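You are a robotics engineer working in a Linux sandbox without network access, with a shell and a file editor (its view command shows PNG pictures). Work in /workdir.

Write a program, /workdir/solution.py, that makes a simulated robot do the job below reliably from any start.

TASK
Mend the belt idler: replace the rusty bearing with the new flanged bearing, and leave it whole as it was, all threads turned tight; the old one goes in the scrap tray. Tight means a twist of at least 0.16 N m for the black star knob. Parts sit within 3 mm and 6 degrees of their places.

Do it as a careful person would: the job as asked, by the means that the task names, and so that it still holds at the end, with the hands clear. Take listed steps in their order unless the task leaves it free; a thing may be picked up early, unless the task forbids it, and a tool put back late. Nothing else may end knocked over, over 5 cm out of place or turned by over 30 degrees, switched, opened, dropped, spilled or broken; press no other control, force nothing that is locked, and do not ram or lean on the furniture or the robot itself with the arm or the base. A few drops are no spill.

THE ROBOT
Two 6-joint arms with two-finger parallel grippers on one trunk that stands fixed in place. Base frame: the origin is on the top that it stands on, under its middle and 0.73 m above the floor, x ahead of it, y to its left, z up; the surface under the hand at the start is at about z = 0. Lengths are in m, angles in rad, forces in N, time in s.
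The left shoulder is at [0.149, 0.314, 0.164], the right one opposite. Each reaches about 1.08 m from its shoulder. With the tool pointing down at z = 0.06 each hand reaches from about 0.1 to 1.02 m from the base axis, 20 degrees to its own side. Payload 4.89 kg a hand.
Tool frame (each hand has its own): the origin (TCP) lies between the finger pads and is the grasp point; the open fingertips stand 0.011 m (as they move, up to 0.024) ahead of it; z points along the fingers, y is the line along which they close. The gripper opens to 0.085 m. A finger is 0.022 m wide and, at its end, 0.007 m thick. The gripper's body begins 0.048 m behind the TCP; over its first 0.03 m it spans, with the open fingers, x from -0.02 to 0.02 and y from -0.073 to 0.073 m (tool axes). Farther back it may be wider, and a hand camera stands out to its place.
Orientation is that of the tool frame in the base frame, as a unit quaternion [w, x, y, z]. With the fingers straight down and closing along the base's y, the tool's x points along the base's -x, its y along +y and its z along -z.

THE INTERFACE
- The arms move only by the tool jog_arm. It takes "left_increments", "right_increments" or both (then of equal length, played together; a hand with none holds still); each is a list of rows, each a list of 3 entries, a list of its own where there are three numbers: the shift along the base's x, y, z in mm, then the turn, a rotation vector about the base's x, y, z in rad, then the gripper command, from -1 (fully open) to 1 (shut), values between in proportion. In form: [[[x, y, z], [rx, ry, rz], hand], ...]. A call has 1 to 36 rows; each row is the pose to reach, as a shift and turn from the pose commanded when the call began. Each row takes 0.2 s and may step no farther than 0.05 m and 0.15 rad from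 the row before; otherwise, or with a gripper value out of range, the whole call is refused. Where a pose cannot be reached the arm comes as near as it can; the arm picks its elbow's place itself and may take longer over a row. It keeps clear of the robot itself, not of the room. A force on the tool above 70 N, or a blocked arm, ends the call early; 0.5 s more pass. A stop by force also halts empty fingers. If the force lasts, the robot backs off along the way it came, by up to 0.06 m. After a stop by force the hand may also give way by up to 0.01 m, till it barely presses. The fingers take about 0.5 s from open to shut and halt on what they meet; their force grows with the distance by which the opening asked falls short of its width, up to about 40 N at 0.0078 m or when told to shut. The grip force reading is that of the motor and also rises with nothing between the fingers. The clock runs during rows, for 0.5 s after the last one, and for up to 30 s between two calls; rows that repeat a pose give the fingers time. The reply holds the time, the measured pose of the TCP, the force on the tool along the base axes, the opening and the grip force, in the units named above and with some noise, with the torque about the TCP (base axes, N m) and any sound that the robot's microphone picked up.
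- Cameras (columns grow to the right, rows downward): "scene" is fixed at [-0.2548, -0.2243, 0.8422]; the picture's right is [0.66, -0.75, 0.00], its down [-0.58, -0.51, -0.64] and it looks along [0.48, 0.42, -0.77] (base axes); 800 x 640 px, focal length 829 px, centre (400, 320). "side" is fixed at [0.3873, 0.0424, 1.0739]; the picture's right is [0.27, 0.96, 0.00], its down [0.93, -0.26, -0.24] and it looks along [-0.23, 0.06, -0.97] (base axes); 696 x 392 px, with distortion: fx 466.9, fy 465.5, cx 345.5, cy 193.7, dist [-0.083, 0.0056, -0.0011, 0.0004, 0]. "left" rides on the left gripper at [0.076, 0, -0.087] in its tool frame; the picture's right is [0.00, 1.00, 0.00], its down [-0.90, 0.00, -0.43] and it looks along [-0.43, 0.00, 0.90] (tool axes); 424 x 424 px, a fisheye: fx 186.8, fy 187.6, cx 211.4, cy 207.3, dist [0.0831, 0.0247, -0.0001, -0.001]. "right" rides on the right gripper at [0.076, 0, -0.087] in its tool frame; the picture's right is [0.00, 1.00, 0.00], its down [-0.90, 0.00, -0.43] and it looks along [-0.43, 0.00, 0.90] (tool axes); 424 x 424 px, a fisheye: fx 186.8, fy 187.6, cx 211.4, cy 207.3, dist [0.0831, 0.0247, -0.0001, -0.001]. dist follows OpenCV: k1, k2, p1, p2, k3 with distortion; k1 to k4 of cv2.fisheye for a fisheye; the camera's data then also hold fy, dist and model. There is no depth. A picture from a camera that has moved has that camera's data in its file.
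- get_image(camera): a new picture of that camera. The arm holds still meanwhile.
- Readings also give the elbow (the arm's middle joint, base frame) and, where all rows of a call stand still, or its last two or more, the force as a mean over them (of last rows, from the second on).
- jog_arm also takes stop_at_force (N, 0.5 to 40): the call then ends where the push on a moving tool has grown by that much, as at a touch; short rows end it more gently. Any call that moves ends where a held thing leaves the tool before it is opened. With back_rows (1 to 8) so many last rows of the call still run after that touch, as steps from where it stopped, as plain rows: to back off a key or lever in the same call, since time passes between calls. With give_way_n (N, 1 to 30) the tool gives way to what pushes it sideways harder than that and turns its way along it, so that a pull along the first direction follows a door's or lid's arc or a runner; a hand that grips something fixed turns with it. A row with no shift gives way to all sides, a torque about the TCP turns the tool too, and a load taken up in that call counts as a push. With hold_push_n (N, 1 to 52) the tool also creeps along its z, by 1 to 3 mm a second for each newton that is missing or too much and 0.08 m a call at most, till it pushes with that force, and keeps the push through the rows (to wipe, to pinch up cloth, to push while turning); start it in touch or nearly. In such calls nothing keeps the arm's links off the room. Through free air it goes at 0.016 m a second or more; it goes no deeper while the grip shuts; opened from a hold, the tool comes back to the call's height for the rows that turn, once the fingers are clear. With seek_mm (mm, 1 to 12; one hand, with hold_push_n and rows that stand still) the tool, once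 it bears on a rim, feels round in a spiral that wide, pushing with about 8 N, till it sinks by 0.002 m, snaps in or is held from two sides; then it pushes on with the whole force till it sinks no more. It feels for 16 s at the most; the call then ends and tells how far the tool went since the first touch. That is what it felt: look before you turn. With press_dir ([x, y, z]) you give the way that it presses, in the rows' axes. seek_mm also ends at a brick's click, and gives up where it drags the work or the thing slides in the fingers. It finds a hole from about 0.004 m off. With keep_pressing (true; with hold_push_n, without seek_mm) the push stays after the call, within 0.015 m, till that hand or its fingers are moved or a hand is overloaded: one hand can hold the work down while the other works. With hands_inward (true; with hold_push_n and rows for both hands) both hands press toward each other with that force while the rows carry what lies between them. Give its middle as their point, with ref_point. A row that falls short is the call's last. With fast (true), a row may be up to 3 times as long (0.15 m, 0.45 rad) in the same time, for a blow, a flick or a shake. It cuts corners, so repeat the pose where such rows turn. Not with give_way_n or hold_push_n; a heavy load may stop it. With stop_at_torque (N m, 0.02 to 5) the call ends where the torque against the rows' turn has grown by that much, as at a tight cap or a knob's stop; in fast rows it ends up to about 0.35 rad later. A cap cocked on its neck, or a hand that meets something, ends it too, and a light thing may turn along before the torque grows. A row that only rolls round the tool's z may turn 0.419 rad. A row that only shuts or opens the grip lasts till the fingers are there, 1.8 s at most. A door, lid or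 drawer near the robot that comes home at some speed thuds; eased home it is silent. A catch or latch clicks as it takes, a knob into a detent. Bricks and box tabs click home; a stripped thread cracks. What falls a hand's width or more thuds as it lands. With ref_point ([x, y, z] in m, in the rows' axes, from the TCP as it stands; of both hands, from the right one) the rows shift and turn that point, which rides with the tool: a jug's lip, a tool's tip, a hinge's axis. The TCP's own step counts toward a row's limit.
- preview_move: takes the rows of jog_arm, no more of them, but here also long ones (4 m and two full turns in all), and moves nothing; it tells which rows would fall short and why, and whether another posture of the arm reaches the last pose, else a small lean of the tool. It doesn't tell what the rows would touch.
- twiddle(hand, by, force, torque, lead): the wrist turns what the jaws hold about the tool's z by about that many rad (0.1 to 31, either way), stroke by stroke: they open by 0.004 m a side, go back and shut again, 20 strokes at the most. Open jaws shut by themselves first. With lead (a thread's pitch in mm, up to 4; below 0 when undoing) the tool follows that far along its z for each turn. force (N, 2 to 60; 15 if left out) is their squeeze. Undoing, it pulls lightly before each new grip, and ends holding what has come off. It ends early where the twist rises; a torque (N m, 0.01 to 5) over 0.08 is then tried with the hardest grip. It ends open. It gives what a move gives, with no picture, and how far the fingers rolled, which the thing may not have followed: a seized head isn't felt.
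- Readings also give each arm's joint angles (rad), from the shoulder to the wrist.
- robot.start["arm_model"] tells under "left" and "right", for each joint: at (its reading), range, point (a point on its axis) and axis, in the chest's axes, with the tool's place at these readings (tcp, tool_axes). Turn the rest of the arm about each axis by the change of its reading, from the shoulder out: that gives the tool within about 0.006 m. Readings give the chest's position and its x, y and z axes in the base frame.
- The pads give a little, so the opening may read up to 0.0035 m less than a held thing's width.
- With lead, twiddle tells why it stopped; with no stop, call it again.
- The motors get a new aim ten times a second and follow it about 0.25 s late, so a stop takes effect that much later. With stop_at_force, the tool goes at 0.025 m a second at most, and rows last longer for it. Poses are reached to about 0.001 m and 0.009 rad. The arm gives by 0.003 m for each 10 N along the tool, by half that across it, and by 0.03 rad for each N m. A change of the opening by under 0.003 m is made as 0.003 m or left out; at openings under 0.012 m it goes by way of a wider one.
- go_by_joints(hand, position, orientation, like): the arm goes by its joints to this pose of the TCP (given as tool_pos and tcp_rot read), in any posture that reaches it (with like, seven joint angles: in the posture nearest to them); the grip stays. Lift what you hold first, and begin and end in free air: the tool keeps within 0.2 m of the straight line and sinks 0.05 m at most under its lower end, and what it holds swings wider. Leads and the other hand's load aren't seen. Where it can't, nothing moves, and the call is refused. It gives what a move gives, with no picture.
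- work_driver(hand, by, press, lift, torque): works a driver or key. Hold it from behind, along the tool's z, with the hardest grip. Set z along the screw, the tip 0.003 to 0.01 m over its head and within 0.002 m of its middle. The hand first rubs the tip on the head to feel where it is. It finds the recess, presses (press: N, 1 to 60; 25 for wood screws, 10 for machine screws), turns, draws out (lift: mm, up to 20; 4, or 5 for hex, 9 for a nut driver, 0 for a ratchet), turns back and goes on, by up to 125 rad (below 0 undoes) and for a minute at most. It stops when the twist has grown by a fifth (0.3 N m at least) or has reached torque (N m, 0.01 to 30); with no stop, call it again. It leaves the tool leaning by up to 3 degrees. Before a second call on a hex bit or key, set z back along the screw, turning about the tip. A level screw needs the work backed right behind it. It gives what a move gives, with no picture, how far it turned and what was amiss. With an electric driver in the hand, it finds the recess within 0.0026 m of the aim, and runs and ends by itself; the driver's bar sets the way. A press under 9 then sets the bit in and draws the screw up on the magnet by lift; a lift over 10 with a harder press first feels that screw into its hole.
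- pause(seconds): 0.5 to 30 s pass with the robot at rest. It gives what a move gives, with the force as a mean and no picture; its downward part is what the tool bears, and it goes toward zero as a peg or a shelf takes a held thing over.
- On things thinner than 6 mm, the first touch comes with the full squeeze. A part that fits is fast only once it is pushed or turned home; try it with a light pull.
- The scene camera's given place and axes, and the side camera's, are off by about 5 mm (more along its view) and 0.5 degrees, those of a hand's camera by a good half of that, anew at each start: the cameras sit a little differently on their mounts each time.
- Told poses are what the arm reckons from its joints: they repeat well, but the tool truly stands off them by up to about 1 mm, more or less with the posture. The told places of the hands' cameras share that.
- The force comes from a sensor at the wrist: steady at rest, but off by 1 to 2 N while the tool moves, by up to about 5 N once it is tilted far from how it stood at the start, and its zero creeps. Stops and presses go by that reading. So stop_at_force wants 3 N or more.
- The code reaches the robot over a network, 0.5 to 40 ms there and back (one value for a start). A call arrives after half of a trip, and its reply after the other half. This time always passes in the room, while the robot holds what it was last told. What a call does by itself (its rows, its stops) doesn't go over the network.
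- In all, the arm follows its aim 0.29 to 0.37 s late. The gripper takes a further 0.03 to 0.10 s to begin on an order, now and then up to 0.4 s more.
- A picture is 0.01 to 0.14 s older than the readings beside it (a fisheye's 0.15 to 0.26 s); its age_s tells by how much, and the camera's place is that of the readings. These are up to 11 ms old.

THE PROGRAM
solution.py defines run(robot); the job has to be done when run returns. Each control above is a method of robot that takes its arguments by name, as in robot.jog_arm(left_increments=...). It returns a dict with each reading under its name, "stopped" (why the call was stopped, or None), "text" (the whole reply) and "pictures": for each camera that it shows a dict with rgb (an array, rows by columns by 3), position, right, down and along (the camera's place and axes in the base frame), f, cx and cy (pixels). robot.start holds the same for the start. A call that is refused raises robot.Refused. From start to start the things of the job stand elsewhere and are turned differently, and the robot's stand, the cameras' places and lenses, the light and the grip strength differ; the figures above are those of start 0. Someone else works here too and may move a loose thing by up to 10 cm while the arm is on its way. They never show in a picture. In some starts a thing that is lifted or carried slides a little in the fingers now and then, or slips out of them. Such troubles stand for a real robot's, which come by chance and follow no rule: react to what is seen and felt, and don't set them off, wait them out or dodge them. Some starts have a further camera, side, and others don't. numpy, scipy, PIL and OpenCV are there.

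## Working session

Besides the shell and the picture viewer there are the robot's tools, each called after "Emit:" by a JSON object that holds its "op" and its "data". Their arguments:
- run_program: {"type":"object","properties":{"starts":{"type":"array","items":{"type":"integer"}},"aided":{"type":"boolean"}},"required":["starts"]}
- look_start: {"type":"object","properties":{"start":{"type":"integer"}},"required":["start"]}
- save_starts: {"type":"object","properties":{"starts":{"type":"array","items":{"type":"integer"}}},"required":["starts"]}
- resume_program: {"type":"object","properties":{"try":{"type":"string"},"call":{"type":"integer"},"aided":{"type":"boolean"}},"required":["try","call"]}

Start 0 reads:
t: 0.0
left_tool_pos: [0.4239, 0.5511, 0.3683]
left_tcp_rot: [-0.001, 0.001, 1.0, 0.0]
left_contact_force: [0.0, 0.0, 0.0]
left_wrist_torque: [0.0, 0.0, 0.0]
left_finger_gap: 0.0852
left_grip_force: 0.0
left_joint angles: [-0.698, -0.302, 0.0, 1.77, 1.466, 1.573, -0.7]
left_elbow: [-0.0322, 0.3329, 0.5699]
right_tool_pos: [0.5587, 0.0487, 0.3203]
right_tcp_rot: [0.0, -0.001, 1.0, 0.0]
right_contact_force: [0.0, 0.0, 0.0]
right_wrist_torque: [0.0, 0.0, 0.0]
right_finger_gap: 0.0852
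right_grip_force: 0.1
right_joint angles: [0.557, 0.436, 0.0, 1.101, 1.536, 1.571, 0.557]
right_elbow: [0.209, -0.3188, 0.5488]
chest position: [0.0001, -0.0001, 0.1642]
chest axes: [[1.0, 0.0004, 0.0], [-0.0004, 1.0, 0.0], [0.0, 0.0, 1.0]]
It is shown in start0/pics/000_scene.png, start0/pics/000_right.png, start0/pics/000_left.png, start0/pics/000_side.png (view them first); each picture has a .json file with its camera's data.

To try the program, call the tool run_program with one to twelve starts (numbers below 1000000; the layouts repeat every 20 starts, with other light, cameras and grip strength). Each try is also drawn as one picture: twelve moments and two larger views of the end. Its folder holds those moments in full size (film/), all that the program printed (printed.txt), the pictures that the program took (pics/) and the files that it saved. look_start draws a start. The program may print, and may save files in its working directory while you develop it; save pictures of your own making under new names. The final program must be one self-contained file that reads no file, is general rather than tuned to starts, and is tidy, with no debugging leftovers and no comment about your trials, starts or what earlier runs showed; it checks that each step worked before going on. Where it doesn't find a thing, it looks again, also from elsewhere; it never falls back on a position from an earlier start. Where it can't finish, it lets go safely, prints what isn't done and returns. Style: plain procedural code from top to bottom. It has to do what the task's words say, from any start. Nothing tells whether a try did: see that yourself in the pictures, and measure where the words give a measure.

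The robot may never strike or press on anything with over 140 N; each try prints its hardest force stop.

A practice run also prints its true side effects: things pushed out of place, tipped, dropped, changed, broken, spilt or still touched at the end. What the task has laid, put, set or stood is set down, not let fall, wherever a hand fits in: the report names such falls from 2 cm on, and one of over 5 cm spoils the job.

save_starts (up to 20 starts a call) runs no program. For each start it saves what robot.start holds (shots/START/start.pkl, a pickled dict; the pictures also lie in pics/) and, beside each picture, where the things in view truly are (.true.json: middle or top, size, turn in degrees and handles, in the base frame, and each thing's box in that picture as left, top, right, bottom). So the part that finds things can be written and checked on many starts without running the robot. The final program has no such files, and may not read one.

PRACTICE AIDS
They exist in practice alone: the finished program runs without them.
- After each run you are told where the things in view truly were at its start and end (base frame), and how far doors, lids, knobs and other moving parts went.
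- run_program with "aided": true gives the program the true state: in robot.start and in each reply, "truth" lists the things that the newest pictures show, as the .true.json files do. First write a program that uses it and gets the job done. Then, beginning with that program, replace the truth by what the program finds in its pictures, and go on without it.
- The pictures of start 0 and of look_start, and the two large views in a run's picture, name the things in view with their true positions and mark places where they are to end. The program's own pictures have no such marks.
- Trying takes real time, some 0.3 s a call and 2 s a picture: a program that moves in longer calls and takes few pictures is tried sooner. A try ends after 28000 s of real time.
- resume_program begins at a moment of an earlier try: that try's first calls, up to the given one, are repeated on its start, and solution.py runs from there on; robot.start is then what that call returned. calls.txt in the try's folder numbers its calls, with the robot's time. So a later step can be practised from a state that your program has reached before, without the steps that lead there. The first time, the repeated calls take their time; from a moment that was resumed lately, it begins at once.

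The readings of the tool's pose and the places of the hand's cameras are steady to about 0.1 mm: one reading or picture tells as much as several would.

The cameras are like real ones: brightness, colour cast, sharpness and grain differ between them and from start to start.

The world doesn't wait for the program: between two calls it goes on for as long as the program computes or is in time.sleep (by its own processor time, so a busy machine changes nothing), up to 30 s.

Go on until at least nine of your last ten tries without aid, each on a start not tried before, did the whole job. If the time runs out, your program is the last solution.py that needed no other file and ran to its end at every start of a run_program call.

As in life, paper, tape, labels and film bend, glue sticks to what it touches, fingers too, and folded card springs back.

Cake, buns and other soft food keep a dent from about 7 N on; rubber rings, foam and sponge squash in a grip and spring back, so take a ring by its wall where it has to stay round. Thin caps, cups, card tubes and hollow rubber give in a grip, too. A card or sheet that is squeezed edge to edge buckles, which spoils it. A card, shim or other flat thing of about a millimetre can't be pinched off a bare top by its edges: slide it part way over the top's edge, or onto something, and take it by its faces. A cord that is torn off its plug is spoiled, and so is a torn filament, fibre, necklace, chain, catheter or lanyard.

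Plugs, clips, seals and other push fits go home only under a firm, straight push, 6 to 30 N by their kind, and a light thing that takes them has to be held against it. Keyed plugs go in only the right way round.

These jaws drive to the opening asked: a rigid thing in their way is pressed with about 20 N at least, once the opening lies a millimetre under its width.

```bash
cd /workdir; ls -laR . | head -50; cat start0/pics/*.json; nproc; python3 -V
```

```text
.:
total 16
drwxr-xr-x  4 agent agent 4096 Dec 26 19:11 .
drwxr-xr-x 22 root  root  4096 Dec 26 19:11 ..
drwxr-xr-x  2 agent agent 4096 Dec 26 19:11 pics
drwxr-xr-x  3 agent agent 4096 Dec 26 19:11 start0

./pics:
total 8
drwxr-xr-x 2 agent agent 4096 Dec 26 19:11 .
drwxr-xr-x 4 agent agent 4096 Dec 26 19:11 ..

./start0:
total 12
drwxr-xr-x 3 agent agent 4096 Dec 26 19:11 .
drwxr-xr-x 4 agent agent 4096 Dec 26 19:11 ..
drwxr-xr-x 2 agent agent 4096 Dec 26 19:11 pics

./start0/pics:
total 1380
drwxr-xr-x 2 agent agent   4096 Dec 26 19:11 .
drwxr-xr-x 3 agent agent   4096 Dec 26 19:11 ..
-rw-r--r-- 1 agent agent    268 Jan  1  1970 000_left.json
-rw-r--r-- 1 agent agent 200591 Jan  1  1970 000_left.png
-rw-r--r-- 1 agent agent    271 Jan  1  1970 000_right.json
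-rw-r--r-- 1 agent agent 214879 Jan  1  1970 000_right.png
-rw-r--r-- 1 agent agent    199 Jan  1  1970 000_scene.json
-rw-r--r-- 1 agent agent 621520 Jan  1  1970 000_scene.png
-rw-r--r-- 1 agent agent    275 Jan  1  1970 000_side.json
-rw-r--r-- 1 agent agent 345006 Jan  1  1970 000_side.png
{"position": [0.348, 0.5508, 0.455], "right": [0.0003, 1.0, 0.001], "down": [0.9035, -0.0008, 0.4285], "along": [0.4285, 0.0008, -0.9035], "f": 186.8, "cx": 211.4, "cy": 207.3, "fy": 187.6, "dist": [0.0831, 0.0247, -0.0001, -0.001], "model": "fisheye", "age_s": 0.249}{"position": [0.4827, 0.0485, 0.4072], "right": [-0.0021, 1.0, 0.0003], "down": [0.9031, 0.0017, 0.4294], "along": [0.4294, 0.0012, -0.9031], "f": 186.8, "cx": 211.4, "cy": 207.3, "fy": 187.6, "dist": [0.0831, 0.0247, -0.0001, -0.001], "model": "fisheye", "age_s": 0.238}{"position": [-0.2548, -0.2243, 0.8422], "right": [0.6578, -0.7532, 0.0], "down": [-0.5812, -0.5076, -0.636], "along": [0.4791, 0.4183, -0.7717], "f": 829.3, "cx": 400.0, "cy": 320.0, "age_s": 0.038}{"position": [0.3873, 0.0424, 1.0739], "right": [0.2714, 0.9625, 0.0], "down": [0.9349, -0.2636, -0.2375], "along": [-0.2286, 0.0645, -0.9714], "f": 466.9, "cx": 345.5, "cy": 193.7, "fy": 465.5, "dist": [-0.083, 0.0056, -0.0011, 0.0004, 0], "model": "radial", "age_s": 0.072}2
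Python 3.13.15
```

View /workdir/start0/pics/000_scene.png

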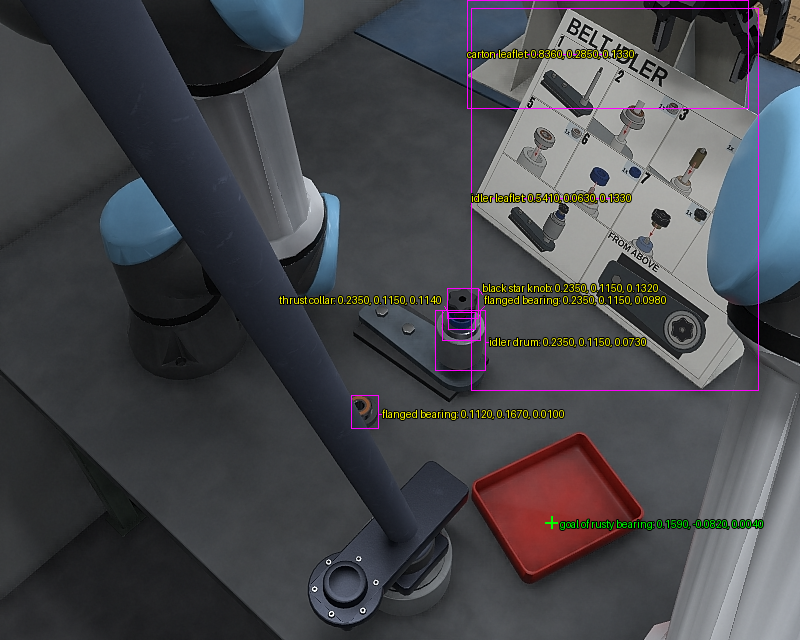

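View /workdir/start0/pics/000_right.png

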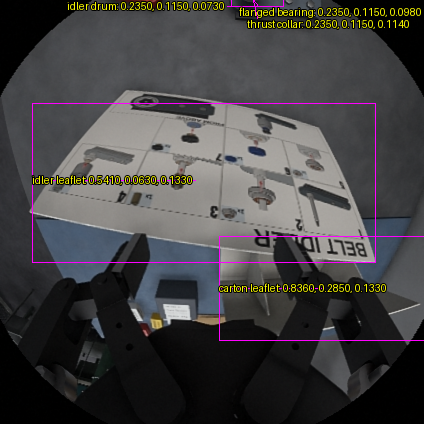

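View /workdir/start0/pics/000_left.png

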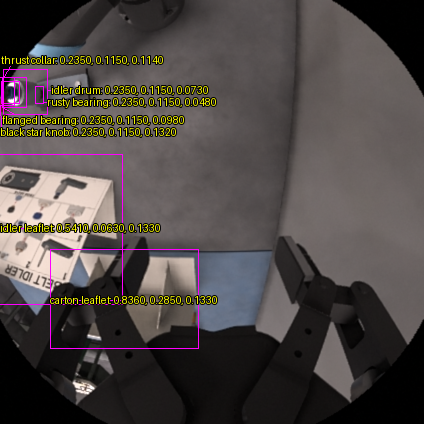

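View /workdir/start0/pics/000_side.png

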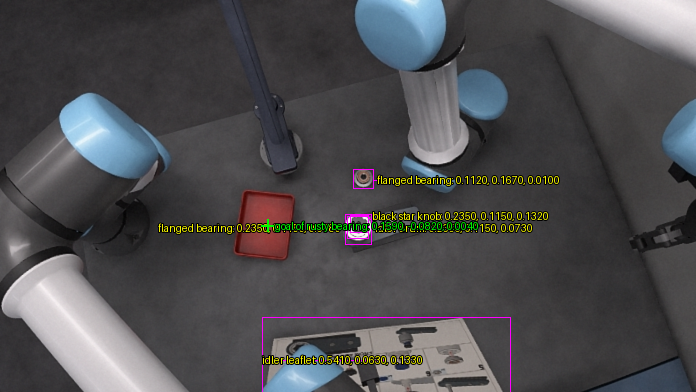

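Emit:
{"op": "save_starts", "data": {"starts": [0,1,2,3,4,5,6,7,8,9,10,11,12,13,14,15,16,17,18,19]}}

```text
shots/0: start.pkl, pics/000_scene.true.json, pics/000_right.true.json, pics/000_left.true.json, pics/000_side.true.json
shots/1: start.pkl, pics/000_scene.true.json, pics/000_right.true.json, pics/000_left.true.json, pics/000_side.true.json
shots/2: start.pkl, pics/000_scene.true.json, pics/000_right.true.json, pics/000_left.true.json, pics/000_side.true.json
shots/3: start.pkl, pics/000_scene.true.json, pics/000_right.true.json, pics/000_left.true.json, pics/000_side.true.json
shots/4: start.pkl, pics/000_scene.true.json, pics/000_right.true.json, pics/000_left.true.json, pics/000_side.true.json
shots/5: start.pkl, pics/000_scene.true.json, pics/000_right.true.json, pics/000_left.true.json, pics/000_side.true.json
shots/6: start.pkl, pics/000_scene.true.json, pics/000_right.true.json, pics/000_left.true.json, pics/000_side.true.json
shots/7: start.pkl, pics/000_scene.true.json, pics/000_right.true.json, pics/000_left.true.json, pics/000_side.true.json
shots/8: start.pkl, pics/000_scene.true.json, pics/000_right.true.json, pics/000_left.true.json, pics/000_side.true.json
shots/9: start.pkl, pics/000_scene.true.json, pics/000_right.true.json, pics/000_left.true.json, pics/000_side.true.json
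shots/10: start.pkl, pics/000_scene.true.json, pics/000_right.true.json, pics/000_left.true.json, pics/000_side.true.json
shots/11: start.pkl, pics/000_scene.true.json, pics/000_right.true.json, pics/000_left.true.json, pics/000_side.true.json
shots/12: start.pkl, pics/000_scene.true.json, pics/000_right.true.json, pics/000_left.true.json, pics/000_side.true.json
shots/13: start.pkl, pics/000_scene.true.json, pics/000_right.true.json, pics/000_left.true.json, pics/000_side.true.json
shots/14: start.pkl, pics/000_scene.true.json, pics/000_right.true.json, pics/000_left.true.json, pics/000_side.true.json
shots/15: start.pkl, pics/000_scene.true.json, pics/000_right.true.json, pics/000_left.true.json, pics/000_side.true.json
shots/16: start.pkl, pics/000_scene.true.json, pics/000_right.true.json, pics/000_left.true.json, pics/000_side.true.json
shots/17: start.pkl, pics/000_scene.true.json, pics/000_right.true.json, pics/000_left.true.json, pics/000_side.true.json
shots/18: start.pkl, pics/000_scene.true.json, pics/000_right.true.json, pics/000_left.true.json, pics/000_side.true.json
shots/19: start.pkl, pics/000_scene.true.json, pics/000_right.true.json, pics/000_left.true.json, pics/000_side.true.json
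```

```bash
cd /workdir; ls -R shots/0 shots/1; cat shots/0/pics/000_scene.true.json; echo; python3 -c "
import pickle
s=pickle.load(open('shots/0/start.pkl','rb'))
for k,v in s.items():
    if k=='pictures':
        for c,p in v.items(): print(c,{a:(b if a!='rgb' else b.shape) for a,b in p.items()})
    else: print(k,':',v)
"
```

```text
shots/0:
pics
start.pkl

shots/0/pics:
000_left.json
000_left.png
000_left.true.json
000_right.json
000_right.png
000_right.true.json
000_scene.json
000_scene.png
000_scene.true.json
000_side.json
000_side.png
000_side.true.json

shots/1:
pics
start.pkl

shots/1/pics:
000_left.json
000_left.png
000_left.true.json
000_right.json
000_right.png
000_right.true.json
000_scene.json
000_scene.png
000_scene.true.json
000_side.json
000_side.png
000_side.true.json
{"time_s": 0.0, "things": [{"name": "flanged bearing", "centre": [0.112, 0.167, 0.01], "size": [0.042, 0.042, 0.02], "yaw": 8.0, "tilt": 0, "foot_top_z": [0.0, 0.02], "box": [351, 395, 378, 428]}, {"name": "idler drum", "centre": [0.235, 0.115, 0.073], "size": [0.056, 0.056, 0.05], "yaw": -90.0, "tilt": 0, "foot_top_z": [0.048, 0.098], "box": [435, 310, 485, 370]}, {"name": "flanged bearing", "centre": [0.235, 0.115, 0.098], "size": [0.042, 0.042, 0.02], "yaw": -90.0, "tilt": 180, "foot_top_z": [0.088, 0.108], "box": [442, 310, 480, 340]}, {"name": "thrust collar", "centre": [0.235, 0.115, 0.114], "size": [0.029, 0.029, 0.012], "yaw": -90.0, "tilt": 0, "foot_top_z": [0.108, 0.12], "box": [448, 312, 475, 329]}, {"name": "black star knob", "centre": [0.235, 0.115, 0.132], "size": [0.034, 0.03, 0.023], "yaw": -90.0, "tilt": 0, "foot_top_z": [0.121, 0.144], "box": [447, 288, 478, 318]}, {"name": "rusty bearing", "centre": [0.235, 0.115, 0.048], "size": [0.042, 0.042, 0.02], "yaw": -90.0,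 "tilt": 0, "foot_top_z": [0.038, 0.058]}, {"name": "scrap tray", "top": [0.159, -0.082, 0.004], "size": [0.134, 0.104], "yaw": 158.0}, {"name": "idler leaflet", "centre": [0.541, 0.063, 0.133], "size": [0.42, 0.193, 0.265], "yaw": -100.0, "tilt": 0, "foot_top_z": [0.0, 0.265], "box": [471, 8, 758, 390]}, {"name": "carton leaflet", "centre": [0.836, 0.285, 0.133], "size": [0.42, 0.193, 0.265], "yaw": 90.0, "tilt": 0, "foot_top_z": [0.0, 0.265], "box": [467, 0, 748, 108]}]}
stopped : None
text : t: 0.0
left_tool_pos: [0.4239, 0.5511, 0.3683]
left_tcp_rot: [-0.001, 0.001, 1.0, 0.0]
left_contact_force: [0.0, 0.0, 0.0]
left_wrist_torque: [0.0, 0.0, 0.0]
left_finger_gap: 0.0852
left_grip_force: 0.0
left_joint angles: [-0.698, -0.302, 0.0, 1.77, 1.466, 1.573, -0.7]
left_elbow: [-0.0322, 0.3329, 0.5699]
right_tool_pos: [0.5587, 0.0487, 0.3203]
right_tcp_rot: [0.0, -0.001, 1.0, 0.0]
right_contact_force: [0.0, 0.0, 0.0]
right_wrist_torque: [0.0, 0.0, 0.0]
right_finger_gap: 0.0852
right_grip_force: 0.1
right_joint angles: [0.557, 0.436, 0.0, 1.101, 1.536, 1.571, 0.557]
right_elbow: [0.209, -0.3188, 0.5488]
chest position: [0.0001, -0.0001, 0.1642]
chest axes: [[1.0, 0.0004, 0.0], [-0.0004, 1.0, 0.0], [0.0, 0.0, 1.0]]
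t : 0.0
left_tool_pos : [0.4239, 0.5511, 0.3683]
left_tcp_rot : [-0.001, 0.001, 1.0, 0.0]
left_contact_force : [0.0, 0.0, 0.0]
left_wrist_torque : [0.0, 0.0, 0.0]
left_finger_gap : 0.0852
left_grip_force : 0.0
left_joint angles : [-0.698, -0.302, 0.0, 1.77, 1.466, 1.573, -0.7]
left_elbow : [-0.0322, 0.3329, 0.5699]
right_tool_pos : [0.5587, 0.0487, 0.3203]
right_tcp_rot : [0.0, -0.001, 1.0, 0.0]
right_contact_force : [0.0, 0.0, 0.0]
right_wrist_torque : [0.0, 0.0, 0.0]
right_finger_gap : 0.0852
right_grip_force : 0.1
right_joint angles : [0.557, 0.436, 0.0, 1.101, 1.536, 1.571, 0.557]
right_elbow : [0.209, -0.3188, 0.5488]
chest position : [0.0001, -0.0001, 0.1642]
chest axes : [[1.0, 0.0004, 0.0], [-0.0004, 1.0, 0.0], [0.0, 0.0, 1.0]]
scene {'position': array([-0.2548, -0.2243,  0.8422]), 'right': array([ 0.6578, -0.7532,  0.    ]), 'down': array([-0.5812, -0.5076, -0.636 ]), 'along': array([ 0.4791,  0.4183, -0.7717]), 'f': 829.3, 'cx': 400.0, 'cy': 320.0, 'age_s': 0.038, 'rgb': (640, 800, 3)}
right {'position': array([0.4827, 0.0485, 0.4072]), 'right': array([-2.1e-03,  1.0e+00,  3.0e-04]), 'down': array([0.9031, 0.0017, 0.4294]), 'along': array([ 0.4294,  0.0012, -0.9031]), 'f': 186.8, 'cx': 211.4, 'cy': 207.3, 'fy': 187.6, 'dist': array([ 0.0831,  0.0247, -0.0001, -0.001 ]), 'model': 'fisheye', 'age_s': 0.238, 'rgb': (424, 424, 3)}
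left {'position': array([0.348 , 0.5508, 0.455 ]), 'right': array([3.e-04, 1.e+00, 1.e-03]), 'down': array([ 9.035e-01, -8.000e-04,  4.285e-01]), 'along': array([ 4.285e-01,  8.000e-04, -9.035e-01]), 'f': 186.8, 'cx': 211.4, 'cy': 207.3, 'fy': 187.6, 'dist': array([ 0.0831,  0.0247, -0.0001, -0.001 ]), 'model': 'fisheye', 'age_s': 0.249, 'rgb': (424, 424, 3)}
side {'position': array([0.3873, 0.0424, 1.0739]), 'right': array([0.2714, 0.9625, 0.    ]), 'down': array([ 0.9349, -0.2636, -0.2375]), 'along': array([-0.2286,  0.0645, -0.9714]), 'f': 466.9, 'cx': 345.5, 'cy': 193.7, 'fy': 465.5, 'dist': array([-0.083 ,  0.0056, -0.0011,  0.0004,  0.    ]), 'model': 'radial', 'age_s': 0.072, 'rgb': (392, 696, 3)}
arm_model : {'left': {'at': [-0.69813, -0.30212, 0.0, 1.76924, 1.46625, 1.57202, -0.69935], 'range': [[-2.96706, 2.96706], [-1.65806, 1.95477], [0.0, 0.0], [0.03491, 2.86234], [-1.15192, 4.76475], [-2.96706, 2.96706], [-3.05433, 3.05433]], 'point': [[0.06, 0.42, 0.0], [0.1487, 0.3143, 0.0], [0.1487, 0.3143, 0.0], [-0.0324, 0.3334, 0.4058], [0.2663, 0.584, 0.4464], [0.348, 0.4867, 0.4464], [0.4244, 0.551, 0.3463]], 'axis': [[0.0, 0.0, -1.0], [-0.6427, 0.7661, 0.0], [0.0, 0.0, 0.0], [-0.6427, 0.7661, 0.0], [0.6427, -0.7661, 0.0], [0.7661, 0.6427, -0.001], [0.0015, -0.0003, 1.0]], 'slides': [False, False, False, False, False, False, False], 'tcp': [0.4242, 0.551, 0.2042], 'tool_axes': [[-1.0, 0.0013, 0.0015], [0.0013, 1.0, 0.0003], [-0.0015, 0.0003, -1.0]]}, 'right': {'at': [0.55693, 0.43546, 0.0, 1.1013, 1.53624, 1.57062, 0.55606], 'range': [[-2.96706, 2.96706], [-1.65806, 1.95477], [0.0, 0.0], [0.03491, 2.86234], [-1.15192, 4.76475], [-2.96706, 2.96706], [-3.05433, 3.05433]], 'point': [[0.06, -0.42, 0.0], [-0.0129, -0.3029, 0.0], [-0.0129, -0.3029, 0.0], [0.2085, -0.3193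, 0.3854], [0.5411, -0.1122, 0.3987], [0.4739, -0.0044, 0.3987], [0.5588, 0.0485, 0.2986]], 'axis': [[0.0, 0.0, 1.0], [-0.5286, 0.8489, 0.0], [0.0, 0.0, 0.0], [-0.5286, 0.8489, 0.0], [0.5286, -0.8489, 0.0], [-0.8489, -0.5286, 0.0006], [-0.0006, -0.0002, -1.0]], 'slides': [False, False, False, False, False, False, False], 'tcp': [0.5587, 0.0484, 0.1566], 'tool_axes': [[-1.0, -0.0009, 0.0006], [-0.0009, 1.0, -0.0002], [-0.0006, -0.0002, -1.0]]}}
```

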